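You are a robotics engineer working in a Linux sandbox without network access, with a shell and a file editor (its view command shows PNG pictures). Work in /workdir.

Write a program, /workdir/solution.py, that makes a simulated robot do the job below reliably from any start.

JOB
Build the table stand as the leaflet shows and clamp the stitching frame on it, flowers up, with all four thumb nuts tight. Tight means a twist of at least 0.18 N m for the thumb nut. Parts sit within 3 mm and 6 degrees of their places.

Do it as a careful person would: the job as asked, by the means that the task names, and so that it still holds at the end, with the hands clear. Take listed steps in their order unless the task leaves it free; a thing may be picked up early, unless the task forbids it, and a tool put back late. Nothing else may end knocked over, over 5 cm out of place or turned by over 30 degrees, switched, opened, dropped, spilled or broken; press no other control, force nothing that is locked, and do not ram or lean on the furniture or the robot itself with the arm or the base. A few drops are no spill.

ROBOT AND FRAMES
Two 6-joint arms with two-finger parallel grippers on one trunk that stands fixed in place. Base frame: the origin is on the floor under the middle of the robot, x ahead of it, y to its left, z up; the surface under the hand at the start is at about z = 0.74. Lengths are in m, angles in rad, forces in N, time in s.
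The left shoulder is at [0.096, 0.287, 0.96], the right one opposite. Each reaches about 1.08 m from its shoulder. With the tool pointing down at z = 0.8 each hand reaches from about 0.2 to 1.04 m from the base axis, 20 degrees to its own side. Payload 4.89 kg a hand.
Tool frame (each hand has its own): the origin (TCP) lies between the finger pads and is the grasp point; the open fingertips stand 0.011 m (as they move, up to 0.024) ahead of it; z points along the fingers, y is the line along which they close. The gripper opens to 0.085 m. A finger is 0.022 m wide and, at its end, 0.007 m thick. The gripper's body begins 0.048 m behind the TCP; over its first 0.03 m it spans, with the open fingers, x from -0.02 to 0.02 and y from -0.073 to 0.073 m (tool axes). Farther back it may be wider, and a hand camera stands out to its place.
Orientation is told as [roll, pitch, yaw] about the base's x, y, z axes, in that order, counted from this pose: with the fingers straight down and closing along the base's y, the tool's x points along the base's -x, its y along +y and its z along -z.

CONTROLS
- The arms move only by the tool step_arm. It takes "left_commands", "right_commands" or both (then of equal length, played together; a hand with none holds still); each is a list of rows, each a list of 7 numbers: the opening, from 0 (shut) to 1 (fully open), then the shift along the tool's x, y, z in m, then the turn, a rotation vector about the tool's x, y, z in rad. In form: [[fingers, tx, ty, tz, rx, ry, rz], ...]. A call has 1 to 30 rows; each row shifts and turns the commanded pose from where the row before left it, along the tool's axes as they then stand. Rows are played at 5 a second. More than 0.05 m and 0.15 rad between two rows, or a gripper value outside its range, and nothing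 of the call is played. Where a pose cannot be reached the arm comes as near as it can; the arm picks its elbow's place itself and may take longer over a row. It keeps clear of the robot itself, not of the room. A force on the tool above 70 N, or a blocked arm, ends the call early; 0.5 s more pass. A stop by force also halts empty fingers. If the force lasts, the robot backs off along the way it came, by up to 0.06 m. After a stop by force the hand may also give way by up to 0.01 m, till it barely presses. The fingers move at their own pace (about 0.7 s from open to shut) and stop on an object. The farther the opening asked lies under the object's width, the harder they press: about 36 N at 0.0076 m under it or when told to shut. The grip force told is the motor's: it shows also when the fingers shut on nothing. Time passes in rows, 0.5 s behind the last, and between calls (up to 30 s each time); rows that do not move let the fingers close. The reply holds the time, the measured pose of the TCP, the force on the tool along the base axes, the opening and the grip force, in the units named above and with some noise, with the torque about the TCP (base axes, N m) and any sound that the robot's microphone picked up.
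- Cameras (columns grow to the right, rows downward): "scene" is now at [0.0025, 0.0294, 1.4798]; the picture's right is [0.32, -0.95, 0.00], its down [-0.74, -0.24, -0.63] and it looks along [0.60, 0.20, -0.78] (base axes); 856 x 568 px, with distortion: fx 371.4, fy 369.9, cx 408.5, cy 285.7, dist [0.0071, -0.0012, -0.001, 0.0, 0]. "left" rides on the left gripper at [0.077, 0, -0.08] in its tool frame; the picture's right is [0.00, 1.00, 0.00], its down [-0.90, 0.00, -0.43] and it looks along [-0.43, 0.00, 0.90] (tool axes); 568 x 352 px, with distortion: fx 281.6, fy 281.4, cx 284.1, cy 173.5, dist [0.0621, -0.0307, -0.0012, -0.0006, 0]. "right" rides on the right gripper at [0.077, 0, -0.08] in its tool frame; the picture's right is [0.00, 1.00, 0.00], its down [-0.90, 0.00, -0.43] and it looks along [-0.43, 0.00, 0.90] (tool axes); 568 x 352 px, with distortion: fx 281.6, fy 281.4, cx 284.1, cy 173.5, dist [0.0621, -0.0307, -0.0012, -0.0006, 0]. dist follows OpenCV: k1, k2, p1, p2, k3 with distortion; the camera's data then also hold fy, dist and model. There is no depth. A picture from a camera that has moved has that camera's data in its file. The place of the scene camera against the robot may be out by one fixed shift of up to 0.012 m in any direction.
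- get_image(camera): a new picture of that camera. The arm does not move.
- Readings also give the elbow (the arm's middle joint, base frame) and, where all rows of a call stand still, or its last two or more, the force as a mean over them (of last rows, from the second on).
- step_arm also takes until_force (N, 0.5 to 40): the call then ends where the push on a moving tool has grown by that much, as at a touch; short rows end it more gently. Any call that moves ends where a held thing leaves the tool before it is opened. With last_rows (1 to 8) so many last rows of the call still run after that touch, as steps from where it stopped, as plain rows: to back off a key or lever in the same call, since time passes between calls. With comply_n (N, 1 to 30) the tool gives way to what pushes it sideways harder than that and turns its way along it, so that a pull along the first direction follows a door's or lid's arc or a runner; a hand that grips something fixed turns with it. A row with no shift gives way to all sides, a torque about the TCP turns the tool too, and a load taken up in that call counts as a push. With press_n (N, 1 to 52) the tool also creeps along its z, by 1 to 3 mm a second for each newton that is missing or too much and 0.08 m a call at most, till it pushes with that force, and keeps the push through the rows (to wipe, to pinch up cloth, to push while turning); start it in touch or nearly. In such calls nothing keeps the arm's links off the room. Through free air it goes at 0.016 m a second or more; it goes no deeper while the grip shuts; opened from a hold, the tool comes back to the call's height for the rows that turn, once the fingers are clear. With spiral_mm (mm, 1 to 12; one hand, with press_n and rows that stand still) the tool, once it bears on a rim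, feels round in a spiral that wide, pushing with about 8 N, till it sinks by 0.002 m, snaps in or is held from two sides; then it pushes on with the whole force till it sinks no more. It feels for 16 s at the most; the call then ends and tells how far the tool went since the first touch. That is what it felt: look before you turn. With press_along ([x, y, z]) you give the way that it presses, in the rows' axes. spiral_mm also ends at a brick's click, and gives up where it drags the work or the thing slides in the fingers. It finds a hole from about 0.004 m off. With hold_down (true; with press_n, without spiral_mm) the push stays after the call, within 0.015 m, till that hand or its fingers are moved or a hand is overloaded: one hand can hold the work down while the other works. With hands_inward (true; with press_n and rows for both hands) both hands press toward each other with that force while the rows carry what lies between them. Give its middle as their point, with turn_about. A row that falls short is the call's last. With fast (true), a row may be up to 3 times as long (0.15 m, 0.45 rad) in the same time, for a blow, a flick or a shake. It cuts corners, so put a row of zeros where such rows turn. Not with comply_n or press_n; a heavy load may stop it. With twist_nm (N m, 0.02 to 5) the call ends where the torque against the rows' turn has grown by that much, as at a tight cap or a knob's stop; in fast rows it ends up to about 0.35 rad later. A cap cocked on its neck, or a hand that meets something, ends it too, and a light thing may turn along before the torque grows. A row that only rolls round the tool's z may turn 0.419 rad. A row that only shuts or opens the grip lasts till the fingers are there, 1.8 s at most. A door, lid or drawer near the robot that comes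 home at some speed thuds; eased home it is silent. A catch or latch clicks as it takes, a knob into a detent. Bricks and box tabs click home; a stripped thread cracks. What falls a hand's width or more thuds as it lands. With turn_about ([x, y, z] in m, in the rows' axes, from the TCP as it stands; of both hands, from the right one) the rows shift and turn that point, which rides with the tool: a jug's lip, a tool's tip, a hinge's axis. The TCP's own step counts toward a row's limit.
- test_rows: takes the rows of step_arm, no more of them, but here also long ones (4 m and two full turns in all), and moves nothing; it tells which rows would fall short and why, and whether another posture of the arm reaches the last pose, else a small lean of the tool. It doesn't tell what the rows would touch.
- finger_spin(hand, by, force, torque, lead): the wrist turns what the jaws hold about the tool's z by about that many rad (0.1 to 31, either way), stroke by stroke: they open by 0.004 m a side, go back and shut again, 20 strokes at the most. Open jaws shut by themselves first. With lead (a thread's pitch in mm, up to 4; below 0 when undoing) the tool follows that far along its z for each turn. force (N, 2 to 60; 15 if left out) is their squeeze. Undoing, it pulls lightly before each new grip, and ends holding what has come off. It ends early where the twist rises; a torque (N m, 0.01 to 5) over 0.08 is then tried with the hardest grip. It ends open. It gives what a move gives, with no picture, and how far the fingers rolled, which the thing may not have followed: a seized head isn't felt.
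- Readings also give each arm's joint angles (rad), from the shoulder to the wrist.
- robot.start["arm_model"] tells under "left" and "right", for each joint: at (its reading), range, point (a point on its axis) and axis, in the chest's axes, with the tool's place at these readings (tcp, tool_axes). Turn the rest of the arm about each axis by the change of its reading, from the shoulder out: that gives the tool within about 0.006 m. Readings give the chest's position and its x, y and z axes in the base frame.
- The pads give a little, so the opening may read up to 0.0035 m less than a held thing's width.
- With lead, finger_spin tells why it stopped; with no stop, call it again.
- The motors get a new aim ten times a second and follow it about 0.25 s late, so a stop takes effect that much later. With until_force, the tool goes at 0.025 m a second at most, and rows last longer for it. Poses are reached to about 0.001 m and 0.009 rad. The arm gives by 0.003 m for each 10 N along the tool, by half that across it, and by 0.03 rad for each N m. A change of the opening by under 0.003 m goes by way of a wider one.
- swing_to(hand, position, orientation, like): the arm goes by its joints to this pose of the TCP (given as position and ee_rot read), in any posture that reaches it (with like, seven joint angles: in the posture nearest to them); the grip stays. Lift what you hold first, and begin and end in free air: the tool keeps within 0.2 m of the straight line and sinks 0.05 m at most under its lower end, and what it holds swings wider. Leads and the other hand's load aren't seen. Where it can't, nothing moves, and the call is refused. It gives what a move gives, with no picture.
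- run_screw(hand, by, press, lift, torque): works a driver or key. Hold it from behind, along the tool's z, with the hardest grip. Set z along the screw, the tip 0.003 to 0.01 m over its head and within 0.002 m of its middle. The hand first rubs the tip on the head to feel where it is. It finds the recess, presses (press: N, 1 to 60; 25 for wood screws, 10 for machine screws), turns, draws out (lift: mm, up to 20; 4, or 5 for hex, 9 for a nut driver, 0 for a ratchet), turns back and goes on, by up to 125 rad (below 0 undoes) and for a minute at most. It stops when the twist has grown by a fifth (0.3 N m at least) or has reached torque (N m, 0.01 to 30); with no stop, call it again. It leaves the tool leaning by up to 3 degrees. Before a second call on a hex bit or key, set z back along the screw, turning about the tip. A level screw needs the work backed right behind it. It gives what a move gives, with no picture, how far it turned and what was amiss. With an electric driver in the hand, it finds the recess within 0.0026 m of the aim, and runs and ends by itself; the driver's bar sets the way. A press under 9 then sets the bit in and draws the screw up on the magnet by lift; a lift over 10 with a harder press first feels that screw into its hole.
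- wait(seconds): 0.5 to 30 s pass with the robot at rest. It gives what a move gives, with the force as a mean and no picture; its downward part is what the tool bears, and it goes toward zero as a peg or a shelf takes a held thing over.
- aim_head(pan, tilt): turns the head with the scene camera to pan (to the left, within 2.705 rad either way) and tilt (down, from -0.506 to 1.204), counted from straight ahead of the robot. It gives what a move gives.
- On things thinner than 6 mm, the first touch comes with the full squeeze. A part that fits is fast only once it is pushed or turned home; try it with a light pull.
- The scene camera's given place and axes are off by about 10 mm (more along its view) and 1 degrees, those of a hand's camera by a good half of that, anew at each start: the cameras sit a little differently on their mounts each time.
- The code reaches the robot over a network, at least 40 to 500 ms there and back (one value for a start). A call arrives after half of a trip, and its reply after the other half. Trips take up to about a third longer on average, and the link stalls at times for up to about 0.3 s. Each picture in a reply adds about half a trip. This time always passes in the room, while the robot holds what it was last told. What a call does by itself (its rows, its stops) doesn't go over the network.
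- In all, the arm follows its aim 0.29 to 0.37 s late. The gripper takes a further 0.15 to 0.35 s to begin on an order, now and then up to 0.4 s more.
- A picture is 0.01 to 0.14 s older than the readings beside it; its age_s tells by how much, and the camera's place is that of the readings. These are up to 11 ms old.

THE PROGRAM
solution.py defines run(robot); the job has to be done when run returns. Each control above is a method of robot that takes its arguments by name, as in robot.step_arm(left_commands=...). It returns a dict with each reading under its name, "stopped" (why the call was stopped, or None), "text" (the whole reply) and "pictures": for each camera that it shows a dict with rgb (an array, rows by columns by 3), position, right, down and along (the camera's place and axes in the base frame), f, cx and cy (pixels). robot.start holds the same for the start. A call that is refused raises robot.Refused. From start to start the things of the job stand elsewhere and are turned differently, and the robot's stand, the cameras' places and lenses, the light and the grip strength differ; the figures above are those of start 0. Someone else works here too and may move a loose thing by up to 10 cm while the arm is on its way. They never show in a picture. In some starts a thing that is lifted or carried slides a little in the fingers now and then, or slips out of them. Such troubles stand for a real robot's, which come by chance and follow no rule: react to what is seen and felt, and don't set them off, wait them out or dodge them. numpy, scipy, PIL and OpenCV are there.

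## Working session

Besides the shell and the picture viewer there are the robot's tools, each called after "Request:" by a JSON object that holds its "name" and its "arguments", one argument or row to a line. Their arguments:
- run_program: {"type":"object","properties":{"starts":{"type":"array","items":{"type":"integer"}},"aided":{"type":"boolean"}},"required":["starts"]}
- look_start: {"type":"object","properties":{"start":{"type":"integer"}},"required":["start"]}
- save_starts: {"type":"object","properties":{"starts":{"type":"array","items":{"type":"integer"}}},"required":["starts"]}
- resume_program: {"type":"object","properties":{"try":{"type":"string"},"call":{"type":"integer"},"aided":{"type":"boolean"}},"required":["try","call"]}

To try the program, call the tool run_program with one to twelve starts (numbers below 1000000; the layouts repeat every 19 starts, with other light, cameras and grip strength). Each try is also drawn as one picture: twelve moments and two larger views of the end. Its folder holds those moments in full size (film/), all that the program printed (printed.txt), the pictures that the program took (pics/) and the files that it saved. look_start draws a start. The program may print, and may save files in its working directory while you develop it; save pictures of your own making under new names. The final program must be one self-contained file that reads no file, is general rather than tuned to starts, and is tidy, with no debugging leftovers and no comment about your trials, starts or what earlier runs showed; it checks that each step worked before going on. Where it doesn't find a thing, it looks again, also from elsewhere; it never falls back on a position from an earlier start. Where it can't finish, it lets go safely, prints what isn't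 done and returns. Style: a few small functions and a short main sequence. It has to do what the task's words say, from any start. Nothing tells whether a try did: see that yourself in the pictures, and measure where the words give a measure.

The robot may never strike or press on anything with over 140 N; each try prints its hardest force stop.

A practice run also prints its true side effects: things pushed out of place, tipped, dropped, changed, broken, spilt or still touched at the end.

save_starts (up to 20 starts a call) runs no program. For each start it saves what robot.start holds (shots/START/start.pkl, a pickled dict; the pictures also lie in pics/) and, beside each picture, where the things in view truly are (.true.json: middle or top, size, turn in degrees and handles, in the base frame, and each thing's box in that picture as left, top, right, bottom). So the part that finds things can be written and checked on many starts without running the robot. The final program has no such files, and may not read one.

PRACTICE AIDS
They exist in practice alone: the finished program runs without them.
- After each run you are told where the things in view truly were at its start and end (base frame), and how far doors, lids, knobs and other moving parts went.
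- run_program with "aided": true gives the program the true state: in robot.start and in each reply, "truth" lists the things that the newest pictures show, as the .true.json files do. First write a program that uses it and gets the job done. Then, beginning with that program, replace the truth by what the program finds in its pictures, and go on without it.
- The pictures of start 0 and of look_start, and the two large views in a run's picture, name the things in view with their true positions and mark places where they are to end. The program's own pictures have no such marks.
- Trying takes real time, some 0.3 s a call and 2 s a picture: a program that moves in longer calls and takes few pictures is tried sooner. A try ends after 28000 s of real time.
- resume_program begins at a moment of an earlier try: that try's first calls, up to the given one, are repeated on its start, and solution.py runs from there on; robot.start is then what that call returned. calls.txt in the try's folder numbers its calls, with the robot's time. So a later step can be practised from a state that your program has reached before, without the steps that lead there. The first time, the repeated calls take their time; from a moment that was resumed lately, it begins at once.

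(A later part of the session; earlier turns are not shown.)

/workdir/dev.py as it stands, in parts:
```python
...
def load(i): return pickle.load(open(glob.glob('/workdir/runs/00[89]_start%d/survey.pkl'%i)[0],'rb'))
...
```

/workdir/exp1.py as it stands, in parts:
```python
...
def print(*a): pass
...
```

Request:
{"name": "run_program", "arguments": {
  "starts": [2,48,52,51,39],
  "aided": true
}}

```text
start 2: the program ran to its end; ended at 910 s after 360 calls; force stops 0; side effects: none; picture: runs/020_start2/film.png
truly, at the start (base frame, m): stand board middle [0.579, 0.267, 0.751], turned -88.0 degrees; stand leg middle [0.599, 0.074, 0.819], turned -91.0 degrees; toe clamp middle [0.387, 0.07, 0.75], turned -11.0 degrees; stand leg middle [0.598, 0.007, 0.819], turned -91.0 degrees; toe clamp middle [0.351, 0.182, 0.75], turned -18.0 degrees; stand leg middle [0.597, -0.059, 0.819], turned -91.0 degrees; toe clamp middle [0.446, -0.057, 0.75], turned -38.0 degrees; stand leg middle [0.596, -0.126, 0.819], turned -91.0 degrees; toe clamp middle [0.441, -0.172, 0.75], turned -77.0 degrees; side bar middle [0.597, 0.577, 0.75], turned -6.0 degrees; side bar middle [0.742, 0.568, 0.75], turned -178.0 degrees; stitching frame middle [0.451, 0.579, 0.747], turned -90.0 degrees; needle dish middle [0.511, 0.054, 0.752], turned -68.0 degrees; pincushion middle [0.365, -0.17, 0.762], turned -13.0 degrees; chart post middle [0.705, 0.006, 0.823], turned -101.0 degrees; stitch chart card middle [0.678, -0.126, 0.78], turned -101.0 degrees
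truly, at the end (base frame, m): stand board middle [0.579, 0.267, 0.751], turned -88.0 degrees; stand leg middle [0.679, 0.154, 0.821], turned -178.0 degrees; toe clamp middle [0.49, 0.38, 0.878], turned 93.0 degrees; stand leg middle [0.672, 0.384, 0.821], turned -178.0 degrees; toe clamp middle [0.667, 0.155, 0.878], turned -90.0 degrees; stand leg middle [0.485, 0.149, 0.821], turned -178.0 degrees; toe clamp middle [0.496, 0.149, 0.878], turned 88.0 degrees; stand leg middle [0.479, 0.379, 0.821], turned 92.0 degrees; toe clamp middle [0.661, 0.384, 0.878], turned -90.0 degrees; side bar middle [0.582, 0.148, 0.862], turned -88.0 degrees; side bar middle [0.576, 0.386, 0.862], turned 91.0 degrees; stitching frame middle [0.578, 0.267, 0.871], turned -89.0 degrees; needle dish middle [0.465, 0.303, 0.768], turned -88.0 degrees; pincushion middle [0.468, 0.209, 0.771], turned -118.0 degrees; chart post middle [0.705, 0.006, 0.823], turned -101.0 degrees; stitch chart card middle [0.678, -0.126, 0.78], turned -101.0 degrees

start 48: the program ran to its end; ended at 958 s after 383 calls; force stops 0; side effects: none; picture: runs/020_start48/film.png
truly, at the start (base frame, m): stand board middle [0.675, 0.199, 0.751], turned -89.0 degrees; stand leg middle [0.696, 0.0, 0.819], turned -90.0 degrees; toe clamp middle [0.46, -0.209, 0.75], turned 21.0 degrees; stand leg middle [0.696, -0.067, 0.819], turned -90.0 degrees; toe clamp middle [0.545, -0.104, 0.75], turned 98.0 degrees; stand leg middle [0.696, -0.133, 0.819], turned -90.0 degrees; toe clamp middle [0.622, -0.081, 0.75], turned 88.0 degrees; stand leg middle [0.696, -0.2, 0.819], turned -90.0 degrees; toe clamp middle [0.464, 0.047, 0.75], turned 25.0 degrees; side bar middle [0.868, 0.3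, 0.75], turned 179.0 degrees; side bar middle [0.753, 0.59, 0.75], turned -128.0 degrees; stitching frame middle [0.535, 0.532, 0.747], turned -100.0 degrees; needle dish middle [0.561, -0.009, 0.752], turned 19.0 degrees; pincushion middle [0.856, -0.076, 0.762], turned -120.0 degrees; chart post middle [0.782, -0.054, 0.823], turned -93.0 degrees; stitch chart card middle [0.773, -0.189, 0.78], turned -93.0 degrees
truly, at the end (base frame, m): stand board middle [0.675, 0.199, 0.751], turned -89.0 degrees; stand leg middle [0.774, 0.086, 0.821], turned -178.0 degrees; toe clamp middle [0.759, 0.316, 0.878], turned -89.0 degrees; stand leg middle [0.769, 0.315, 0.821], turned -179.0 degrees; toe clamp middle [0.762, 0.086, 0.878], turned -90.0 degrees; stand leg middle [0.58, 0.082, 0.821], turned -179.0 degrees; toe clamp middle [0.591, 0.082, 0.878], turned 91.0 degrees; stand leg middle [0.576, 0.312, 0.821], turned -89.0 degrees; toe clamp middle [0.587, 0.312, 0.878], turned 90.0 degrees; side bar middle [0.677, 0.08, 0.862], turned -89.0 degrees; side bar middle [0.673, 0.318, 0.862], turned 91.0 degrees; stitching frame middle [0.675, 0.2, 0.871], turned -89.0 degrees; needle dish middle [0.561, 0.236, 0.768], turned 91.0 degrees; pincushion middle [0.564, 0.141, 0.771], turned 112.0 degrees; chart post middle [0.782, -0.054, 0.823], turned -93.0 degrees; stitch chart card middle [0.773, -0.189, 0.78], turned -93.0 degrees

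start 52: the program ran to its end; ended at 869 s after 338 calls; force stops 0; side effects: none; picture: runs/020_start52/film.png
truly, at the start (base frame, m): stand board middle [0.647, 0.269, 0.751], turned -91.0 degrees; stand leg middle [0.693, 0.078, 0.819], turned -90.0 degrees; toe clamp middle [0.856, 0.005, 0.75], turned -122.0 degrees; stand leg middle [0.693, 0.011, 0.819], turned -90.0 degrees; toe clamp middle [0.539, 0.083, 0.75], turned -75.0 degrees; stand leg middle [0.692, -0.055, 0.819], turned -90.0 degrees; toe clamp middle [0.496, -0.1, 0.75], turned 30.0 degrees; stand leg middle [0.692, -0.122, 0.819], turned -90.0 degrees; toe clamp middle [0.553, -0.182, 0.75], turned -160.0 degrees; side bar middle [0.698, 0.6, 0.75], turned 4.0 degrees; side bar middle [0.847, 0.596, 0.75], turned -146.0 degrees; stitching frame middle [0.555, 0.592, 0.747], turned -96.0 degrees; needle dish middle [0.615, -0.022, 0.752], turned -104.0 degrees; pincushion middle [0.897, -0.105, 0.762], turned -162.0 degrees; chart post middle [0.778, 0.031, 0.823], turned -90.0 degrees; stitch chart card middle [0.776, -0.104, 0.78], turned -90.0 degrees
truly, at the end (base frame, m): stand board middle [0.647, 0.269, 0.751], turned -91.0 degrees; stand leg middle [0.551, 0.385, 0.821], turned 89.0 degrees; toe clamp middle [0.56, 0.156, 0.878], turned 91.0 degrees; stand leg middle [0.549, 0.155, 0.821], turned 179.0 degrees; toe clamp middle [0.562, 0.386, 0.878], turned 92.0 degrees; stand leg middle [0.745, 0.383, 0.821], turned 179.0 degrees; toe clamp middle [0.731, 0.154, 0.878], turned -93.0 degrees; stand leg middle [0.743, 0.153, 0.821], turned 180.0 degrees; toe clamp middle [0.735, 0.383, 0.878], turned -91.0 degrees; side bar middle [0.646, 0.15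, 0.862], turned -91.0 degrees; side bar middle [0.648, 0.388, 0.862], turned 89.0 degrees; stitching frame middle [0.647, 0.269, 0.871], turned -91.0 degrees; needle dish middle [0.535, 0.309, 0.768], turned -91.0 degrees; pincushion middle [0.534, 0.215, 0.771], turned 30.0 degrees; chart post middle [0.778, 0.031, 0.823], turned -90.0 degrees; stitch chart card middle [0.776, -0.104, 0.78], turned -90.0 degrees

start 51: the program ran to its end; ended at 1112 s after 396 calls; force stops 0; side effects: none; picture: runs/020_start51/film.png
truly, at the start (base frame, m): stand board middle [0.687, 0.217, 0.751], turned -91.0 degrees; stand leg middle [0.755, 0.006, 0.819], turned -89.0 degrees; toe clamp middle [0.56, 0.027, 0.75], turned 33.0 degrees; stand leg middle [0.756, -0.061, 0.819], turned -89.0 degrees; toe clamp middle [0.684, 0.041, 0.75], turned -90.0 degrees; stand leg middle [0.758, -0.127, 0.819], turned -89.0 degrees; toe clamp middle [0.582, -0.095, 0.75], turned 89.0 degrees; stand leg middle [0.759, -0.194, 0.819], turned -89.0 degrees; toe clamp middle [0.499, 0.035, 0.75], turned -151.0 degrees; side bar middle [0.729, 0.51, 0.75], turned 1.0 degrees; side bar middle [0.911, 0.543, 0.75], turned -108.0 degrees; stitching frame middle [0.593, 0.517, 0.747], turned -90.0 degrees; needle dish middle [0.669, -0.047, 0.752], turned -106.0 degrees; pincushion middle [0.976, -0.064, 0.762], turned -90.0 degrees; chart post middle [0.833, -0.021, 0.823], turned -90.0 degrees; stitch chart card middle [0.832, -0.156, 0.78], turned -90.0 degrees
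truly, at the end (base frame, m): stand board middle [0.687, 0.217, 0.751], turned -91.0 degrees; stand leg middle [0.782, 0.1, 0.821], turned 180.0 degrees; toe clamp middle [0.599, 0.104, 0.878], turned 91.0 degrees; stand leg middle [0.786, 0.33, 0.821], turned 179.0 degrees; toe clamp middle [0.603, 0.332, 0.878], turned 83.0 degrees; stand leg middle [0.592, 0.333, 0.821], turned -91.0 degrees; toe clamp middle [0.77, 0.101, 0.878], turned -91.0 degrees; stand leg middle [0.588, 0.103, 0.821], turned -1.0 degrees; toe clamp middle [0.775, 0.331, 0.878], turned -92.0 degrees; side bar middle [0.685, 0.098, 0.862], turned -91.0 degrees; side bar middle [0.69, 0.337, 0.862], turned 89.0 degrees; stitching frame middle [0.687, 0.217, 0.871], turned -91.0 degrees; needle dish middle [0.576, 0.259, 0.768], turned -91.0 degrees; pincushion middle [0.574, 0.163, 0.771], turned -114.0 degrees; chart post middle [0.833, -0.021, 0.823], turned -90.0 degrees; stitch chart card middle [0.832, -0.156, 0.78], turned -90.0 degrees
solution.py:1135: UserWarning: Gimbal lock detected. Setting third angle to zero since it is not possible to uniquely determine all angles.
  found = mosaic.search(self.whole(lost[0]), outline, self.rests(kind, thorough), self.known(), len(lost), least)

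start 39: the program ran to its end; ended at 963 s after 353 calls; force stops 0; side effects: none; picture: runs/020_start39/film.png
truly, at the start (base frame, m): stand board middle [0.583, 0.162, 0.751], turned -91.0 degrees; stand leg middle [0.66, -0.053, 0.819], turned -94.0 degrees; toe clamp middle [0.578, -0.106, 0.75], turned -126.0 degrees; stand leg middle [0.656, -0.12, 0.819], turned -94.0 degrees; toe clamp middle [0.405, 0.004, 0.75], turned 1.0 degrees; stand leg middle [0.652, -0.185, 0.819], turned -94.0 degrees; toe clamp middle [0.49, -0.121, 0.75], turned 114.0 degrees; stand leg middle [0.647, -0.252, 0.819], turned -94.0 degrees; toe clamp middle [0.46, -0.253, 0.75], turned 126.0 degrees; side bar middle [0.639, 0.475, 0.75], turned -1.0 degrees; side bar middle [0.82, 0.429, 0.75], turned 35.0 degrees; stitching frame middle [0.496, 0.475, 0.747], turned -89.0 degrees; needle dish middle [0.554, -0.312, 0.752], turned -164.0 degrees; pincushion middle [0.553, -0.128, 0.763], turned 162.0 degrees; chart post middle [0.731, -0.085, 0.823], turned -90.0 degrees; stitch chart card middle [0.729, -0.22, 0.78], turned -90.0 degrees
truly, at the end (base frame, m): stand board middle [0.583, 0.162, 0.751], turned -91.0 degrees; stand leg middle [0.487, 0.278, 0.821], turned 89.0 degrees; toe clamp middle [0.667, 0.047, 0.878], turned -92.0 degrees; stand leg middle [0.484, 0.048, 0.821], turned 89.0 degrees; toe clamp middle [0.498, 0.276, 0.878], turned 82.0 degrees; stand leg middle [0.681, 0.276, 0.821], turned 179.0 degrees; toe clamp middle [0.67, 0.277, 0.878], turned -92.0 degrees; stand leg middle [0.678, 0.045, 0.821], turned 0.0 degrees; toe clamp middle [0.495, 0.05, 0.878], turned 94.0 degrees; side bar middle [0.585, 0.282, 0.862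], turned 89.0 degrees; side bar middle [0.581, 0.043, 0.862], turned -91.0 degrees; stitching frame middle [0.583, 0.162, 0.871], turned -91.0 degrees; needle dish middle [0.471, 0.203, 0.768], turned -91.0 degrees; pincushion middle [0.47, 0.109, 0.771], turned -98.0 degrees; chart post middle [0.731, -0.085, 0.823], turned -90.0 degrees; stitch chart card middle [0.729, -0.22, 0.78], turned -90.0 degrees
```

```bash
cd /workdir; for s in 2 48 52 51 39; do echo "== $s"; grep "^TW" runs/020_start$s/log.txt | awk '!/roll/ || ($6>0.06 || $6<-0.06)' | cut -c1-170; done
```

```text
== 2
TW roll yaw -0.67 M 0.1 F [2.1 4.1 1.5] g 21.3 
TW roll yaw -0.87 M 0.13 F [ 2.6  2.7 -0.3] g 20.7 
TW roll yaw -1.07 M 0.16 F [ 2.4  3.1 -0.3] g 21.4 
TW roll yaw -1.27 M 0.15 F [ 3.6  2.2 -0.2] g 21.1 
TW roll yaw -1.47 M 0.14 F [3.  1.4 0.8] g 20.3 
TW tw0.15 yaw -0.52 M -0.09 F [0.1 0.9 0.9] g 20.8 stopped in row 3 (left hand): the torque grew by t
TW   hold yaw -0.52 M 0.0 F [0.1 1.3 0. ] g 20.3 
TW tw0.18 yaw -0.56 M -0.05 F [0.2 1.4 1. ] g 20.8 stopped in row 3 (left hand): the torque grew by t
TW   hold yaw -0.56 M -0.04 F [ 0.6  1.5 -0.2] g 21.2 
TW tw0.20 yaw -1.05 M 0.11 F [-0.6  1.2  0. ] g 20.8 
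TW   hold yaw -1.06 M 0.07 F [-0.5  0.8  0.7] g 20.9 
TW tw0.22 yaw -1.55 M 0.07 F [ 0.1 -0.6 -0.7] g 20.3 
TW   hold yaw -1.55 M 0.09 F [0.1 0.2 0.9] g 20.9 
TW tw0.25 yaw -2.05 M 0.06 F [-2.   0.1  0.4] g 21.1 
TW   hold yaw -2.05 M 0.04 F [-1.   0.  -0.5] g 20.7 
TW tw0.30 yaw -2.55 M 0.09 F [-0.5  1.  -0.8] g 21.2 
TW   hold yaw -2.55 M 0.07 F [-1.6  1.4  0.2] g 20.8 
TW fast yaw 3.00 M 0.06 F [0.5 2.3 0. ] g 20.6 
TW over yaw 3.00 M -0.01 F [ 0.5 -0.6  0.2] g 0.2 
TW touch yaw 3.00 M 0.03 F [ 0.2 -0.5  0. ] g 0.0 stopped in row 8 (left hand): the force on the too
TW press yaw 3.00 M 0.02 F [-3.2  1.4 16.4] g 0.4 
TW ptw yaw 3.00 M 0.01 F [-3.   2.5 17. ] g 0.9 
TW press yaw 3.00 M -0.01 F [-4.1  3.6 28.4] g 2.6 
TW ptw yaw 3.00 M -0.04 F [-3.3  2.6 26.8] g 2.4 
== 48
TW roll yaw -1.14 M 0.09 F [2.5 1.5 1.9] g 21.1 
TW roll yaw -2.34 M 0.07 F [1.1 2.5 1.4] g 20.6 
TW roll yaw -2.74 M 0.07 F [2.4 3.  0.8] g 21.1 
TW roll yaw -2.94 M 0.07 F [3.  2.8 2.5] g 20.6 
TW roll yaw 2.95 M 0.07 F [3.4 4.3 0.9] g 20.5 
TW roll yaw -0.74 M 0.09 F [1.8 3.3 1.4] g 21.1 
TW roll yaw -0.94 M 0.09 F [4.3 3.3 1.8] g 21.3 
TW roll yaw -1.14 M 0.11 F [5.5 0.7 0.5] g 20.7 
TW roll yaw -1.33 M 0.2 F [4.8 3.2 0. ] g 20.8 
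TW roll yaw -1.54 M 0.11 F [3.8 0.9 0.8] g 20.8 
TW roll yaw -1.74 M 0.1 F [6.4 0.3 1.3] g 20.9 
TW roll yaw -1.94 M 0.09 F [3.  0.6 1.7] g 20.8 
TW roll yaw -2.13 M 0.19 F [0.6 0.4 0.6] g 20.9 
TW tw0.15 yaw -0.57 M -0.07 F [0.2 0.8 0.1] g 20.4 stopped in row 3 (left hand): the torque grew by t
TW   hold yaw -0.57 M -0.07 F [ 1.7  1.5 -0.3] g 20.3 
TW tw0.18 yaw -0.60 M -0.05 F [ 1.2  1.1 -0.3] g 20.9 stopped in row 3 (left hand): the torque grew by t
TW   hold yaw -0.59 M -0.05 F [0.5 1.  0.4] g 20.3 
TW tw0.20 yaw -0.64 M -0.06 F [ 0.8  2.2 -0.4] g 20.6 stopped in row 3 (left hand): the torque grew by t
TW   hold yaw -0.63 M 0.0 F [0.4 0.3 0.8] g 21.2 
TW tw0.22 yaw -1.05 M -0.05 F [-0.8  0.1 -0.1] g 20.8 stopped in row 9 (left hand): the torque grew by t
TW   hold yaw -1.05 M -0.03 F [-0.5  0.1 -0.1] g 21.0 
TW tw0.25 yaw -1.53 M 0.2 F [ 2.9 -0.8  0. ] g 20.7 
TW   hold yaw -1.54 M 0.12 F [ 3.8  1.8 -0.4] g 21.1 
TW tw0.30 yaw -2.04 M 0.09 F [3.5 0.2 1.2] g 19.9 
TW   hold yaw -2.04 M 0.07 F [ 3.7 -0.4  1.4] g 20.9 
TW fast yaw -2.23 M -0.05 F [ 1.5  0.6 -0.2] g 20.6 stopped in row 2 (left hand): the torque grew by t
TW over yaw -2.23 M 0.0 F [-0.2  0.1  0.8] g 0.1 
TW touch yaw -2.23 M 0.01 F [-0.4  0.2  0.5] g 0.1 stopped in row 9 (left hand): the force on the too
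TW press yaw -2.23 M 0.03 F [-1.9  0.6 14.5] g 0.0 
TW ptw yaw -2.63 M 0.05 F [-4.1 -2.8 16.3] g 0.0 
TW press yaw -2.63 M -0.02 F [-6.1 -3.5 29.3] g 3.2 
TW ptw yaw -2.91 M -0.02 F [1.9 0.3 3.1] g 0.0 stopped in row 8 (left hand): the held thing left 
== 52
TW roll yaw 3.02 M 0.09 F [ 0.7  1.7 -0.2] g 22.6 
TW roll yaw -2.06 M 0.07 F [-0.2  1.5 -0.3] g 22.8 
TW roll yaw -3.06 M 0.09 F [-2.5  1.8  0.3] g 23.0 
TW roll yaw 3.02 M 0.13 F [-3.2  3.3 -0.4] g 22.9 
TW tw0.15 yaw -0.96 M 0.02 F [0.4 1.2 0. ] g 23.0 stopped in row 10 (left hand): the torque grew by 
TW   hold yaw -0.95 M 0.03 F [ 1.1  1.  -0.5] g 23.6 
TW tw0.18 yaw -1.05 M -0.08 F [1.9 0.7 0.3] g 22.7 stopped in row 3 (left hand): the torque grew by t
TW   hold yaw -1.04 M 0.02 F [ 1.8  1.1 -0.3] g 22.9 
TW tw0.20 yaw -1.11 M -0.1 F [ 0.7 -0.6 -0.1] g 22.6 stopped in row 3 (left hand): the torque grew by t
TW   hold yaw -1.10 M -0.02 F [0.5 0.8 1. ] g 22.6 
TW tw0.22 yaw -1.47 M -0.03 F [ 0.1  0.1 -0.1] g 22.6 stopped in row 8 (left hand): the torque grew by t
TW   hold yaw -1.46 M 0.03 F [-0.5 -0.4 -0.3] g 23.1 
TW tw0.25 yaw -1.56 M -0.03 F [-1.9 -0.1 -0.1] g 22.8 stopped in row 3 (left hand): the torque grew by t
TW   hold yaw -1.55 M -0.01 F [-0.7  0.2  0.8] g 22.5 
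TW tw0.30 yaw -2.05 M 0.13 F [-3.   0.  -0.2] g 22.8 
TW   hold yaw -2.05 M 0.12 F [-3.2  1.2  0.3] g 22.7 
TW fast yaw -2.46 M -0.06 F [-0.3  1.2 -0.2] g 22.8 stopped in row 2 (left hand): the torque grew by t
TW over yaw -2.40 M -0.03 F [ 1.4 -0.4  0.5] g 0.0 
TW touch yaw -2.40 M -0.01 F [-0.5 -0.5  1.2] g 0.1 stopped in row 8 (left hand): the force on the too
TW press yaw -2.40 M 0.01 F [-2.5  0.4 17.5] g 1.6 
TW ptw yaw -2.79 M 0.06 F [-4.2 -1.4 14.1] g 1.0 
TW press yaw -2.80 M 0.05 F [-4.6 -1.  29.1] g 4.5 
TW ptw yaw 3.09 M 0.04 F [-4.2 -4.1 29.9] g 4.6 
== 51
TW roll yaw -2.12 M 0.08 F [2.7 0.8 0. ] g 33.8 
TW roll yaw -2.32 M 0.08 F [3.6 1.  0.1] g 33.6 
TW roll yaw -3.11 M 0.09 F [4.  0.9 0.5] g 33.6 
TW roll yaw -0.91 M 0.14 F [2.9 2.3 0.6] g 33.7 
TW roll yaw -1.11 M 0.17 F [ 3.   3.  -0.1] g 33.7 
TW roll yaw -1.31 M 0.29 F [3.2 3.2 0.9] g 33.9 
TW roll yaw -1.51 M 0.18 F [6.7 2.2 0.2] g 33.8 
TW tw0.15 yaw -0.53 M -0.13 F [0.2 0.9 0. ] g 33.6 stopped in row 2 (left hand): the torque grew by t
TW   hold yaw -0.53 M -0.05 F [-0.1  1.  -0.2] g 33.7 
TW tw0.18 yaw -0.55 M -0.11 F [-0.1  0.8  0.6] g 33.6 stopped in row 3 (left hand): the torque grew by t
TW   hold yaw -0.55 M -0.01 F [ 0.5  0.7 -0.7] g 33.8 
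TW tw0.20 yaw -0.58 M -0.15 F [-0.3  2.4 -0.1] g 33.5 stopped in row 3 (left hand): the torque grew by t
TW   hold yaw -0.57 M -0.07 F [-0.7  1.  -1.2] g 34.3 
TW tw0.22 yaw -0.79 M -0.05 F [-0.8  1.9  0.3] g 33.3 stopped in row 6 (left hand): the torque grew by t
TW   hold yaw -0.79 M -0.1 F [-0.1  1.7 -0.2] g 33.8 
TW tw0.25 yaw -0.83 M -0.07 F [-1.1  1.3  0. ] g 33.7 stopped in row 3 (left hand): the torque grew by t
TW   hold yaw -0.83 M -0.05 F [-1.1  0.9 -0.4] g 34.0 
TW tw0.30 yaw -0.89 M 0.02 F [-1.2  0.5  0.1] g 34.1 stopped in row 3 (left hand): the torque grew by t
TW   hold yaw -0.89 M -0.03 F [-0.4  0.4  1.2] g 33.3 
TW fast yaw -0.94 M -0.16 F [-0.5  1.9  0.9] g 33.6 stopped in row 2 (left hand): the torque grew by t
TW over yaw -0.93 M 0.02 F [-0.6  0.6  0.6] g 0.1 
TW touch yaw -0.93 M 0.01 F [0.4 0.1 1. ] g 0.2 stopped in row 9 (left hand): the force on the too
TW press yaw -0.93 M 0.0 F [-1.2 -0.2 16.5] g 0.7 
TW ptw yaw -1.33 M 0.1 F [ 0.3 -2.7 14.1] g 0.4 
TW press yaw -1.33 M 0.08 F [-2.1 -3.8 28.9] g 2.2 
TW ptw yaw -1.73 M 0.16 F [-2.4 -4.8 28.4] g 1.2 
== 39
TW roll yaw -0.83 M 0.09 F [3.1 2.8 1.4] g 44.1 
TW roll yaw -1.83 M 0.07 F [3.9 1.9 2.7] g 44.7 
TW roll yaw -2.04 M 0.11 F [2.7 1.2 0.6] g 43.9 
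TW roll yaw -2.23 M 0.08 F [3.5 0.6 2.8] g 44.1 
TW roll yaw -2.83 M 0.07 F [2.4 2.6 2.6] g 44.0 
TW roll yaw -3.03 M 0.08 F [2.7 3.5 0.2] g 44.2 
TW roll yaw 2.85 M 0.08 F [4.1 2.8 0.7] g 43.7 
TW tw0.15 yaw -1.02 M -0.11 F [ 0.7  0.9 -0.4] g 43.7 stopped in row 9 (left hand): the torque grew by t
TW   hold yaw -1.01 M -0.06 F [ 1.7  1.  -0.8] g 44.3 
TW tw0.18 yaw -1.15 M -0.12 F [ 0.6  0.6 -0.1] g 44.2 stopped in row 4 (left hand): the torque grew by t
TW   hold yaw -1.15 M -0.02 F [ 1.2  1.5 -0.2] g 43.7 
TW tw0.20 yaw -1.32 M -0.06 F [-0.6  0.4  0.2] g 43.8 stopped in row 5 (left hand): the torque grew by t
TW   hold yaw -1.32 M -0.05 F [ 0.2  1.  -0.2] g 43.8 
TW tw0.22 yaw -1.40 M -0.06 F [-0.8  1.9  0. ] g 43.5 stopped in row 3 (left hand): the torque grew by t
TW   hold yaw -1.40 M -0.02 F [-1.7  1.3 -0.2] g 44.0 
TW tw0.25 yaw -1.46 M -0.18 F [-0.6 -0.1  0.7] g 43.3 stopped in row 4 (left hand): the torque grew by t
TW   hold yaw -1.46 M -0.12 F [-0.4 -0.5  0.3] g 43.7 
TW tw0.30 yaw -1.54 M -0.06 F [-0.7 -1.1  1.1] g 43.7 stopped in row 4 (left hand): the torque grew by t
TW   hold yaw -1.53 M -0.05 F [-0.8  1.4  0.4] g 44.5 
TW fast yaw -1.69 M -0.28 F [-0.7  0.2  0.1] g 44.2 stopped in row 2 (left hand): the torque grew by t
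TW over yaw -1.59 M 0.0 F [-0.2 -0.1 -0.1] g 0.0 
TW touch yaw -1.59 M -0.01 F [-1.3 -0.9  1.5] g 0.0 stopped in row 9 (left hand): the force on the too
TW press yaw -1.59 M 0.01 F [-2.7  0.1 18. ] g 0.5 
TW ptw yaw -1.98 M 0.12 F [-1.5 -2.7 15. ] g 0.3 
TW press yaw -1.99 M 0.13 F [-5.1 -3.4 29.1] g 1.7 
TW ptw yaw -2.38 M 0.04 F [-2.2 -3.8 28.3] g 1.5 
```

```bash
cd /workdir && for s in 2 48 52 39 42 44 47 50 53 55; do echo "== $s"; grep "gripped" runs/018_start$s/log.txt | tail -1 | awk '{print $NF}'; grep "  spin" runs/018_start$s/log.txt | sed -E 's/.*\] \[[^]]*\] //' | cut -c1-330 | sed -n 3,6p; done
```

```text
== 2
20.7
0.0393 809.1 ['fingers rolled: 15.708', 'strokes: 6']
0.0393 883.1 ['fingers rolled: 15.708', 'strokes: 6']
0.04 956.0 ['fingers rolled: 15.708', 'strokes: 6']
0.04 1017.5 ['fingers rolled: 12.566', 'strokes: 5']
== 48
20.5
0.0387 891.4 ['fingers rolled: 15.533', 'strokes: 6']
0.039 958.0 ['fingers rolled: 12.392', 'strokes: 6']
0.039 1031.1 ['fingers rolled: 15.533', 'strokes: 6']
0.039 1104.8 ['fingers rolled: 15.533', 'strokes: 6']
== 52
22.7
0.0393 965.9 ['fingers rolled: 15.708', 'strokes: 6']
0.0401 1029.0 ['fingers rolled: 12.566', 'strokes: 5']
0.0401 1091.3 ['fingers rolled: 12.566', 'strokes: 5']
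0.039 1155.0 ['fingers rolled: 12.566', 'strokes: 5']
== 39
37.1
0.0389 906.1 ['fingers rolled: 5.079', 'strokes: 4', 'stopped: the twist at the wrist rose to the torque asked for']
0.0378 1003.2 ['fingers rolled: 15.499', 'strokes: 7']
0.0378 1073.2 ['fingers rolled: 15.499', 'strokes: 7']
0.0384 1141.6 ['fingers rolled: 5.079', 'strokes: 4', 'stopped: the twist at the wrist rose to the torque asked for']
== 42
22.3
0.0387 865.5 ['fingers rolled: 5.271', 'strokes: 4', 'stopped: the twist at the wrist rose to the torque asked for']
0.0385 961.8 ['fingers rolled: 15.499', 'strokes: 7']
0.0387 1028.3 ['fingers rolled: 15.499', 'strokes: 7']
0.0397 1097.3 ['fingers rolled: 5.498', 'strokes: 4', 'stopped: the twist at the wrist rose to the torque asked for']
== 44
31.4
0.0388 858.4 ['fingers rolled: 5.131', 'strokes: 4', 'stopped: the twist at the wrist rose to the torque asked for']
0.0385 956.9 ['fingers rolled: 15.499', 'strokes: 7']
0.0389 1024.5 ['fingers rolled: 15.499', 'strokes: 7']
0.0383 1091.5 ['fingers rolled: 4.852', 'strokes: 4', 'stopped: the twist at the wrist rose to the torque asked for']
== 47
17.3
0.0392 811.8 ['fingers rolled: 5.149', 'strokes: 4', 'stopped: the twist at the wrist rose to the torque asked for']
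0.0394 910.6 ['fingers rolled: 15.499', 'strokes: 7']
0.0387 977.6 ['fingers rolled: 15.499', 'strokes: 7']
0.0392 1044.9 ['fingers rolled: 5.428', 'strokes: 4', 'stopped: the twist at the wrist rose to the torque asked for']
== 50
21.6
0.0387 969.4 ['fingers rolled: 5.341', 'strokes: 4', 'stopped: the twist at the wrist rose to the torque asked for']
0.0388 1064.5 ['fingers rolled: 15.499', 'strokes: 7']
0.0388 1130.0 ['fingers rolled: 15.499', 'strokes: 7']
0.0384 1194.8 ['fingers rolled: 4.974', 'strokes: 4', 'stopped: the twist at the wrist rose to the torque asked for']
== 53
22.4
0.038 881.1 ['fingers rolled: 5.62', 'strokes: 4', 'stopped: the twist at the wrist rose to the torque asked for']
0.0391 977.2 ['fingers rolled: 15.499', 'strokes: 7']
0.0391 1043.1 ['fingers rolled: 15.499', 'strokes: 7']
0.0396 1112.5 ['fingers rolled: 5.463', 'strokes: 4', 'stopped: the twist at the wrist rose to the torque asked for']
== 55
23.1
0.0387 712.5 ['fingers rolled: 5.358', 'strokes: 4', 'stopped: the twist at the wrist rose to the torque asked for']
0.0389 805.5 ['fingers rolled: 15.499', 'strokes: 7']
0.0384 871.8 ['fingers rolled: 15.499', 'strokes: 7']
0.0394 936.0 ['fingers rolled: 5.568', 'strokes: 4', 'stopped: the twist at the wrist rose to the torque asked for']
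```

```bash
cd /workdir && grep "^TW" runs/020_start2/log.txt | cut -c1-100 | head -60; ls runs/020_start2 runs/020_start2/pics | head -40; tail -5 runs/020_start2/printed.txt
```

```text
TW roll yaw -1.55 M 0.03 F [-0.8 -0.1  0.5] g 20.5 
TW roll yaw -1.75 M 0.03 F [-0.5  0.5  0. ] g 21.1 
TW roll yaw -1.95 M 0.04 F [-0.2 -0.3  0.1] g 21.2 
TW roll yaw -2.15 M 0.05 F [-0.7  0.4  2.9] g 20.5 
TW roll yaw -2.35 M 0.0 F [-0.5  0.3  1.1] g 20.7 
TW roll yaw -2.55 M 0.05 F [-0.5 -0.1 -1.3] g 20.5 
TW roll yaw -2.75 M 0.0 F [-0.9  0.5 -0.3] g 20.9 
TW roll yaw -2.95 M 0.02 F [0.4 0.6 0.2] g 21.1 
TW roll yaw 3.13 M 0.05 F [-0.1 -0.4  0.3] g 21.3 
TW roll yaw 3.02 M 0.03 F [-0.8  0.1 -0.8] g 21.4 
TW roll yaw 3.02 M 0.06 F [-0.3  0.8  0. ] g 20.6 
TW roll yaw 3.01 M 0.02 F [-0.1  1.1 -0.6] g 20.7 
TW roll yaw 3.01 M 0.04 F [0.3 1.2 0.4] g 20.6 
TW roll yaw 3.00 M 0.04 F [1.4 3.3 2.7] g 21.0 
TW roll yaw -0.68 M 0.03 F [ 2.4  2.2 -1.1] g 21.2 
TW roll yaw -0.88 M 0.03 F [1.8 1.  0.8] g 21.1 
TW roll yaw -1.08 M 0.05 F [2.  0.6 0.3] g 21.1 
TW roll yaw -1.28 M 0.03 F [-0.2  0.9  0.5] g 21.0 
TW roll yaw -1.48 M 0.06 F [0.5 1.7 0.7] g 20.8 
TW roll yaw -1.68 M 0.04 F [ 1.3  0.9 -0.6] g 20.6 
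TW roll yaw -1.88 M 0.05 F [0.  0.9 0.5] g 20.5 
TW roll yaw -2.08 M 0.06 F [-0.1  1.3  0.4] g 21.5 
TW roll yaw -2.28 M 0.01 F [-0.3  1.7  0.8] g 21.1 
TW roll yaw -2.48 M 0.04 F [0.1 1.2 0.3] g 20.6 
TW roll yaw -2.68 M 0.02 F [-0.7  1.8 -0.1] g 20.6 
TW roll yaw -2.88 M 0.05 F [ 0.4  2.4 -0.1] g 21.1 
TW roll yaw -3.08 M 0.06 F [-0.3  2.3  0.1] g 21.1 
TW roll yaw 3.01 M 0.06 F [-0.9  2.8  0.7] g 20.6 
TW roll yaw -0.67 M 0.1 F [2.1 4.1 1.5] g 21.3 
TW roll yaw -0.87 M 0.13 F [ 2.6  2.7 -0.3] g 20.7 
TW roll yaw -1.07 M 0.16 F [ 2.4  3.1 -0.3] g 21.4 
TW roll yaw -1.27 M 0.15 F [ 3.6  2.2 -0.2] g 21.1 
TW roll yaw -1.47 M 0.14 F [3.  1.4 0.8] g 20.3 
TW tw0.15 yaw -0.52 M -0.09 F [0.1 0.9 0.9] g 20.8 stopped in row 3 (left hand): the torque grew by 
TW   hold yaw -0.52 M 0.0 F [0.1 1.3 0. ] g 20.3 
TW tw0.18 yaw -0.56 M -0.05 F [0.2 1.4 1. ] g 20.8 stopped in row 3 (left hand): the torque grew by 
TW   hold yaw -0.56 M -0.04 F [ 0.6  1.5 -0.2] g 21.2 
TW tw0.20 yaw -1.05 M 0.11 F [-0.6  1.2  0. ] g 20.8 
TW   hold yaw -1.06 M 0.07 F [-0.5  0.8  0.7] g 20.9 
TW tw0.22 yaw -1.55 M 0.07 F [ 0.1 -0.6 -0.7] g 20.3 
TW   hold yaw -1.55 M 0.09 F [0.1 0.2 0.9] g 20.9 
TW tw0.25 yaw -2.05 M 0.06 F [-2.   0.1  0.4] g 21.1 
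TW   hold yaw -2.05 M 0.04 F [-1.   0.  -0.5] g 20.7 
TW tw0.30 yaw -2.55 M 0.09 F [-0.5  1.  -0.8] g 21.2 
TW   hold yaw -2.55 M 0.07 F [-1.6  1.4  0.2] g 20.8 
TW fast yaw 3.00 M 0.06 F [0.5 2.3 0. ] g 20.6 
TW over yaw 3.00 M -0.01 F [ 0.5 -0.6  0.2] g 0.2 
TW touch yaw 3.00 M 0.03 F [ 0.2 -0.5  0. ] g 0.0 stopped in row 8 (left hand): the force on the too
TW press yaw 3.00 M 0.02 F [-3.2  1.4 16.4] g 0.4 
TW ptw yaw 3.00 M 0.01 F [-3.   2.5 17. ] g 0.9 
TW press yaw 3.00 M -0.01 F [-4.1  3.6 28.4] g 2.6 
TW ptw yaw 3.00 M -0.04 F [-3.3  2.6 26.8] g 2.4 
runs/020_start2:
calls.txt
film
film.png
log.txt
pics
printed.txt
solution.py
st

runs/020_start2/pics:
000_left.json
000_left.png
000_right.json
000_right.png
000_scene.json
000_scene.png
004_left.json
004_left.png
006_left.json
006_left.png
008_left.json
008_left.png
011_left.json
011_left.png
013_left.json
013_left.png
015_left.json
015_left.png
018_left.json
018_left.png
020_left.json
020_left.png
023_left.json
023_left.png
025_left.json
025_left.png
029_right.json
029_right.png
032_right.json
```

```bash
cd /workdir && grep -h "  spin" runs/*/log.txt | grep -o "stopped: .*" | sed -E 's/[0-9.]+ N m/X/' | sort | uniq -c; grep -H "at about" runs/*/log.txt | sed -E 's/:.*\] \[[^]]*\] / /' | cut -c1-260 | head -20; for d in runs/018_start* runs/020_start*; do echo -n "$d "; grep "gripped" $d/log.txt | awk '$4>25 && $4<27 {printf "%s/%s ", $2, $NF}'; echo; done; cat runs/020_start2/printed.txt | head; python - <<E
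import json
d=json.load(open('shots/0/pics/000_scene.true.json'))
print(type(d)); print(json.dumps(d)[:1500])
E
```

```text
      6 stopped: it turns too hard, or the strokes slip, at about X']
      2 stopped: the grip shut on nothing']
      2 stopped: the grip shut on nothing'], 'the grip shut on nothing')
      1 stopped: the jaws are shut, and hold nothing'], 'the jaws are shut, and hold nothing')
     79 stopped: the twist at the wrist rose to the torque asked for']
runs/013_start2/log.txt 0.0393 774.2 ['fingers rolled: 5.585', 'strokes: 4', 'stopped: it turns too hard, or the strokes slip, at about 0.20 N m']
runs/013_start2/log.txt:SETBACK the nut does not turn: it turns too hard, or the strokes slip, at about 0.20 N m
runs/013_start2/log.txt 0.0392 1175.3 ['fingers rolled: 10.071', 'strokes: 6', 'stopped: it turns too hard, or the strokes slip, at about 0.23 N m']
runs/013_start2/log.txt:SETBACK the nut does not turn: it turns too hard, or the strokes slip, at about 0.23 N m
runs/013_start2/log.txt 0.0387 1354.0 ['fingers rolled: 10.175', 'strokes: 6', 'stopped: it turns too hard, or the strokes slip, at about 0.24 N m']
runs/013_start2/log.txt:SETBACK the nut does not turn: it turns too hard, or the strokes slip, at about 0.24 N m
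runs/013_start2/log.txt 0.0388 1433.3 ['fingers rolled: 3.892', 'strokes: 4', 'stopped: it turns too hard, or the strokes slip, at about 0.23 N m']
runs/013_start2/log.txt:SETBACK the nut does not turn: it turns too hard, or the strokes slip, at about 0.23 N m
runs/013_start2/log.txt 0.039 1512.9 ['fingers rolled: 3.892', 'strokes: 4', 'stopped: it turns too hard, or the strokes slip, at about 0.25 N m']
runs/013_start2/log.txt:SETBACK the nut does not turn: it turns too hard, or the strokes slip, at about 0.25 N m
runs/013_start2/log.txt 0.039 1592.0 ['fingers rolled: 3.892', 'strokes: 4', 'stopped: it turns too hard, or the strokes slip, at about 0.23 N m']
runs/013_start2/log.txt:SETBACK the nut does not turn: it turns too hard, or the strokes slip, at about 0.23 N m
runs/018_start2 25.5/20.9 
runs/018_start39 25.5/43.2 25.6/44.3 26.0/44.4 25.7/44.0 
runs/018_start42 26.0/28.9 26.1/28.9 25.6/28.9 26.0/28.5 
runs/018_start44 25.7/37.8 26.1/38.2 25.5/37.5 25.7/38.5 
runs/018_start47 26.1/24.2 26.0/23.6 26.0/24.0 26.2/23.6 
runs/018_start48 25.7/20.7 
runs/018_start49 
runs/018_start50 25.8/29.1 25.7/28.9 25.6/28.9 25.7/28.9 
runs/018_start51 
runs/018_start52 25.7/22.9 
runs/018_start53 25.8/28.4 26.4/29.0 25.4/28.7 26.1/28.9 
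runs/018_start55 25.9/29.7 25.8/30.0 25.8/29.9 26.1/29.7 
runs/020_start2 25.4/21.0 25.6/20.6 
runs/020_start39 25.6/44.1 
runs/020_start48 25.4/21.0 
runs/020_start51 26.2/33.4 
runs/020_start52 26.1/22.8 
<class 'dict'>
{"time_s": 0.0, "things": [{"name": "stand board", "centre": [0.631, 0.26, 0.751], "size": [0.29, 0.29, 0.022], "yaw": -90.0, "tilt": 0, "foot_top_z": [0.74, 0.762], "box": [325, 215, 467, 324]}, {"name": "stand leg", "centre": [0.7, 0.043, 0.819], "size": [0.024, 0.024, 0.148], "yaw": -93.0, "tilt": 0, "foot_top_z": [0.745, 0.893], "box": [482, 223, 499, 266]}, {"name": "toe clamp", "centre": [0.435, 0.227, 0.75], "size": [0.024, 0.046, 0.02], "yaw": 1.0, "tilt": 0, "foot_top_z": [0.74, 0.76], "box": [374, 319, 397, 335]}, {"name": "stand leg", "centre": [0.696, -0.024, 0.819], "size": [0.024, 0.024, 0.148], "yaw": -93.0, "tilt": 0, "foot_top_z": [0.745, 0.893], "box": [508, 229, 527, 272]}, {"name": "toe clamp", "centre": [0.457, 0.011, 0.75], "size": [0.024, 0.046, 0.02], "yaw": 134.0, "tilt": 0, "foot_top_z": [0.74, 0.76], "box": [471, 333, 491, 357]}, {"name": "stand leg", "centre": [0.692, -0.09, 0.819], "size": [0.024, 0.024, 0.148], "yaw": -93.0, "tilt": 0, "foot_top_z": [0.745, 0.893], "box": [534, 237, 557, 280]}, {"name": "toe clamp", "centre": [0.611, 0.064, 0.75], "size": [0.024, 0.046, 0.02], "yaw": 176.0, "tilt": 0, "foot_top_z": [0.74, 0.76], "box": [461, 279, 483, 296]}, {"name": "stand leg", "centre": [0.689, -0.157, 0.819], "size": [0.024, 0.024, 0.148], "yaw": -93.0, "tilt": 0, "foot_top_z": [0.745, 0.893], "box": [562, 244, 588, 287]}, {"name": "toe clamp", "centre": [0.443, -0.068, 0.75], "size": [0.024, 0.046, 0.02], "yaw": -149.0, "tilt": 0, "foot_top_
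```

```bash
cd /workdir
python tab.py 020 900 | cut -c1-1000; for s in 2 48 52 51 39; do echo "== $s"; grep -A14 FAKE runs/020_start$s/log.txt | grep -v "miss\|mount\|pic\|travel" | cut -c1-150 | head -9; grep "borne" runs/020_start$s/log.txt | awk '{printf "%s/%.1f ", $2,$3}'; echo; grep "on stud\|TEXT" runs/020_start$s/log.txt | cut -c1-200; done
```

```text
== 020_start2
 | dishL I55. | pincL. | legL. | legL. | legL S73[-1,1,0,0,0,3]. | legL S69[0,0,0,0,0,-3]. | barL st11(1.3) I82[-1,0,3,0,2,0]. | barL. | framL.. | clamL. P53 | clamL. P58 | clamL. P55 | clamL. P51 | nutL !<the thumb nut slipped out> | nutL I75[-1,0,2,0,0,0]oo
== 020_start39
 | dishR. | pincL* S55 I60[-3,0,1,0,6,0]. | pincR S69[0,1,-3,5,-1,0] !<the right arm was stopped: stopped in ro> | pincR I53. | legR. | legL. | legL. | legL. | barL. | barL. | framL. | clamL st70(1.0). | clamL. | clamL. | clamL. P53 | nutLoo
== 020_start48
 | dishL. | pincR... | legL I45[2,0,0,0,0,0] I58[2,0,0,0,0,0]. | legL.... | legL. | legL. | barL. | barL. | framL. | clamL st6(0.5). | clamL !<the toe clamp is not in the grip> | clamL.. P57 | clamL. P58 | clamL. P58 | nutL I81[0,0,2,0,0,0]oo
== 020_start51
 | dishL. | pincR.. | legL I53. | legL. | legR I58. | legL I58... | barL.... | barL. | framL st8(0.3). | clamL. P57 | clamL. P54 | clamL. P57 | clamL* S15[-3,-3,0,0,0,-11] !<the toe clamp is not where it was> | clamL S15[5,0,0,0,9,0] !<the toe clamp is not where it was> | clamL*. | clamL. | nutLoo
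== 020_start52
 | dishL. | pincR.. | legL st86(1.2). | legL. | legL. | legL. | barL. | barL. | framL. | clamL. P59 | clamL. | clamL. | clamL. P54 | nutL st14(2.0) I75[-2,0,0,0,0,0]oo
== 2
FAKE
  stand 0.11 270 [-1.28, -0.71, 0.0, 0.0, 0.0, -0.31]
True/0.1 True/-0.3 True/-0.0 True/-0.1 True/-0.0 True/1.3 True/0.3 True/0.3 True/1.2 True/-0.2 True/0.0 True/-0.3 True/-0.5 
    on stud [ 0.71 -0.05  5.79] [ 0.  -0.9  3. ]
   TEXT step_arm ['left hand out of reach, approached as far as the arm can: row 2 (row 2: joint 6 at its end (1 is at the shoulder); short by 0.001 m and 0.087 rad)']
   TEXT step_arm ['left hand out of reach, approached as far as the arm can: row 1 (row 1: joint 6 at its end (1 is at the shoulder); short by 0.001 m and 0.105 rad)']
   TEXT step_arm ['left hand out of reach, approached as far as the arm can: row 1 (row 1: joint 6 at its end (1 is at the shoulder); short by 0.001 m and 0.105 rad)']
   TEXT step_arm ['left hand out of reach, approached as far as the arm can: row 1 (row 1: joint 6 at its end (1 is at the shoulder); short by 0.001 m and 0.105 rad)']
   TEXT step_arm ['left hand out of reach, approached as far as the arm can: row 1 (row 1: joint 6 at its end (1 is at the shoulder); short by 0.001 m and 0.105 rad)']
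   TEXT step_arm ['left hand out of reach, approached as far as the arm can: row 2 (row 2: joint 6 at its end (1 is at the shoulder); short by 0.001 m and 0.07 rad)']
   TEXT step_arm ['left hand out of reach, approached as far as the arm can: row 1 (row 1: joint 6 at its end (1 is at the shoulder); short by 0.0 m and 0.035 rad)']
   TEXT step_arm ['left hand out of reach, approached as far as the arm can: row 1 (row 1: joint 6 at its end (1 is at the shoulder); short by 0.0 m and 0.052 rad)']
== 48
FAKE
  stand 0.06 213 [-0.01, 0.45, 0.0, 0.0, 0.0, 0.08]
True/-0.2 True/0.3 True/0.4 True/1.2 True/0.3 True/0.0 True/-0.1 True/-0.0 True/-0.2 True/-0.2 True/0.3 True/0.3 True/0.1 
    on stud [ 1.94 -0.97  5.9 ] [-1.2  0.   3. ]
   TEXT step_arm ['left hand out of reach, approached as far as the arm can: row 2 (row 2: joint 6 at its end (1 is at the shoulder); short by 0.001 m and 0.087 rad)']
   TEXT step_arm ['left hand out of reach, approached as far as the arm can: row 1 (row 1: joint 6 at its end (1 is at the shoulder); short by 0.001 m and 0.105 rad)']
   TEXT step_arm ['left hand out of reach, approached as far as the arm can: row 1 (row 1: joint 6 at its end (1 is at the shoulder); short by 0.002 m and 0.105 rad)']
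   TEXT step_arm ['left hand out of reach, approached as far as the arm can: row 1 (row 1: joint 6 at its end (1 is at the shoulder); short by 0.002 m and 0.105 rad)']
   TEXT step_arm ['left hand out of reach, approached as far as the arm can: row 1 (row 1: joint 6 at its end (1 is at the shoulder); short by 0.001 m and 0.105 rad)']
   TEXT step_arm ['left hand out of reach, approached as far as the arm can: row 1 (row 1: joint 6 at its end (1 is at the shoulder); short by 0.001 m and 0.105 rad)']
== 52
FAKE
  stand 0.14 263 [0.21, -1.97, 0.0, 0.0, 0.0, 0.23]
True/-0.1 True/0.3 True/0.2 True/0.7 True/0.3 True/0.3 True/0.1 True/-0.0 True/0.1 True/-0.2 True/0.1 True/0.3 True/-0.1 
    on stud [0.63 0.23 6.2 ] [-0.7 -0.9  6.6]
   TEXT step_arm ['left hand out of reach, approached as far as the arm can: row 2 (row 2: joint 6 at its end (1 is at the shoulder); short by 0.001 m and 0.105 rad)']
   TEXT step_arm ['left hand out of reach, approached as far as the arm can: row 1 (row 1: joint 6 at its end (1 is at the shoulder); short by 0.001 m and 0.105 rad)']
   TEXT step_arm ['left hand out of reach, approached as far as the arm can: row 1 (row 1: joint 6 at its end (1 is at the shoulder); short by 0.001 m and 0.105 rad)']
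   TEXT step_arm ['left hand out of reach, approached as far as the arm can: row 1 (row 1: joint 6 at its end (1 is at the shoulder); short by 0.001 m and 0.105 rad)']
   TEXT step_arm ['left hand out of reach, approached as far as the arm can: row 1 (row 1: joint 6 at its end (1 is at the shoulder); short by 0.001 m and 0.105 rad)']
== 51
FAKE
  stand 0.08 230 [0.17, -0.35, 0.0, 0.0, 0.0, -0.03]
True/0.0 True/0.0 True/0.2 True/0.0 True/0.5 True/0.0 True/-0.1 True/-0.1 True/-0.2 True/0.2 True/-0.2 True/0.1 True/0.2 True/0.2 
    on stud [0.49 0.08 6.4 ] [0.2 0.4 6.8]
   TEXT step_arm ['left hand out of reach, approached as far as the arm can: row 2 (row 2: joint 6 at its end (1 is at the shoulder); short by 0.001 m and 0.087 rad)']
   TEXT step_arm ['left hand out of reach, approached as far as the arm can: row 1 (row 1: joint 6 at its end (1 is at the shoulder); short by 0.001 m and 0.105 rad)']
   TEXT step_arm ['left hand out of reach, approached as far as the arm can: row 1 (row 1: joint 6 at its end (1 is at the shoulder); short by 0.001 m and 0.105 rad)']
   TEXT step_arm ['left hand out of reach, approached as far as the arm can: row 1 (row 1: joint 6 at its end (1 is at the shoulder); short by 0.001 m and 0.105 rad)']
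   TEXT step_arm ['left hand out of reach, approached as far as the arm can: row 1 (row 1: joint 6 at its end (1 is at the shoulder); short by 0.001 m and 0.105 rad)']
== 39
True/0.1 True/0.9 True/0.9 True/0.0 True/0.9 True/0.2 True/-0.1 True/0.2 True/-0.0 True/0.2 True/-0.1 True/0.0 True/0.4 True/0.2 
    on stud [-0.13 -0.18  5.9 ] [0.4 0.5 2.8]
   TEXT step_arm ['left hand out of reach, approached as far as the arm can: row 1 (row 1: joint 6 at its end (1 is at the shoulder); short by 0.001 m and 0.105 rad)']
   TEXT step_arm ['left hand out of reach, approached as far as the arm can: row 1 (row 1: joint 6 at its end (1 is at the shoulder); short by 0.001 m and 0.105 rad)']
   TEXT step_arm ['left hand out of reach, approached as far as the arm can: row 1 (row 1: joint 6 at its end (1 is at the shoulder); short by 0.001 m and 0.105 rad)']
   TEXT step_arm ['left hand out of reach, approached as far as the arm can: row 1 (row 1: joint 6 at its end (1 is at the shoulder); short by 0.001 m and 0.105 rad)']
   TEXT step_arm ['left hand out of reach, approached as far as the arm can: row 1 (row 1: joint 6 at its end (1 is at the shoulder); short by 0.001 m and 0.105 rad)']
```

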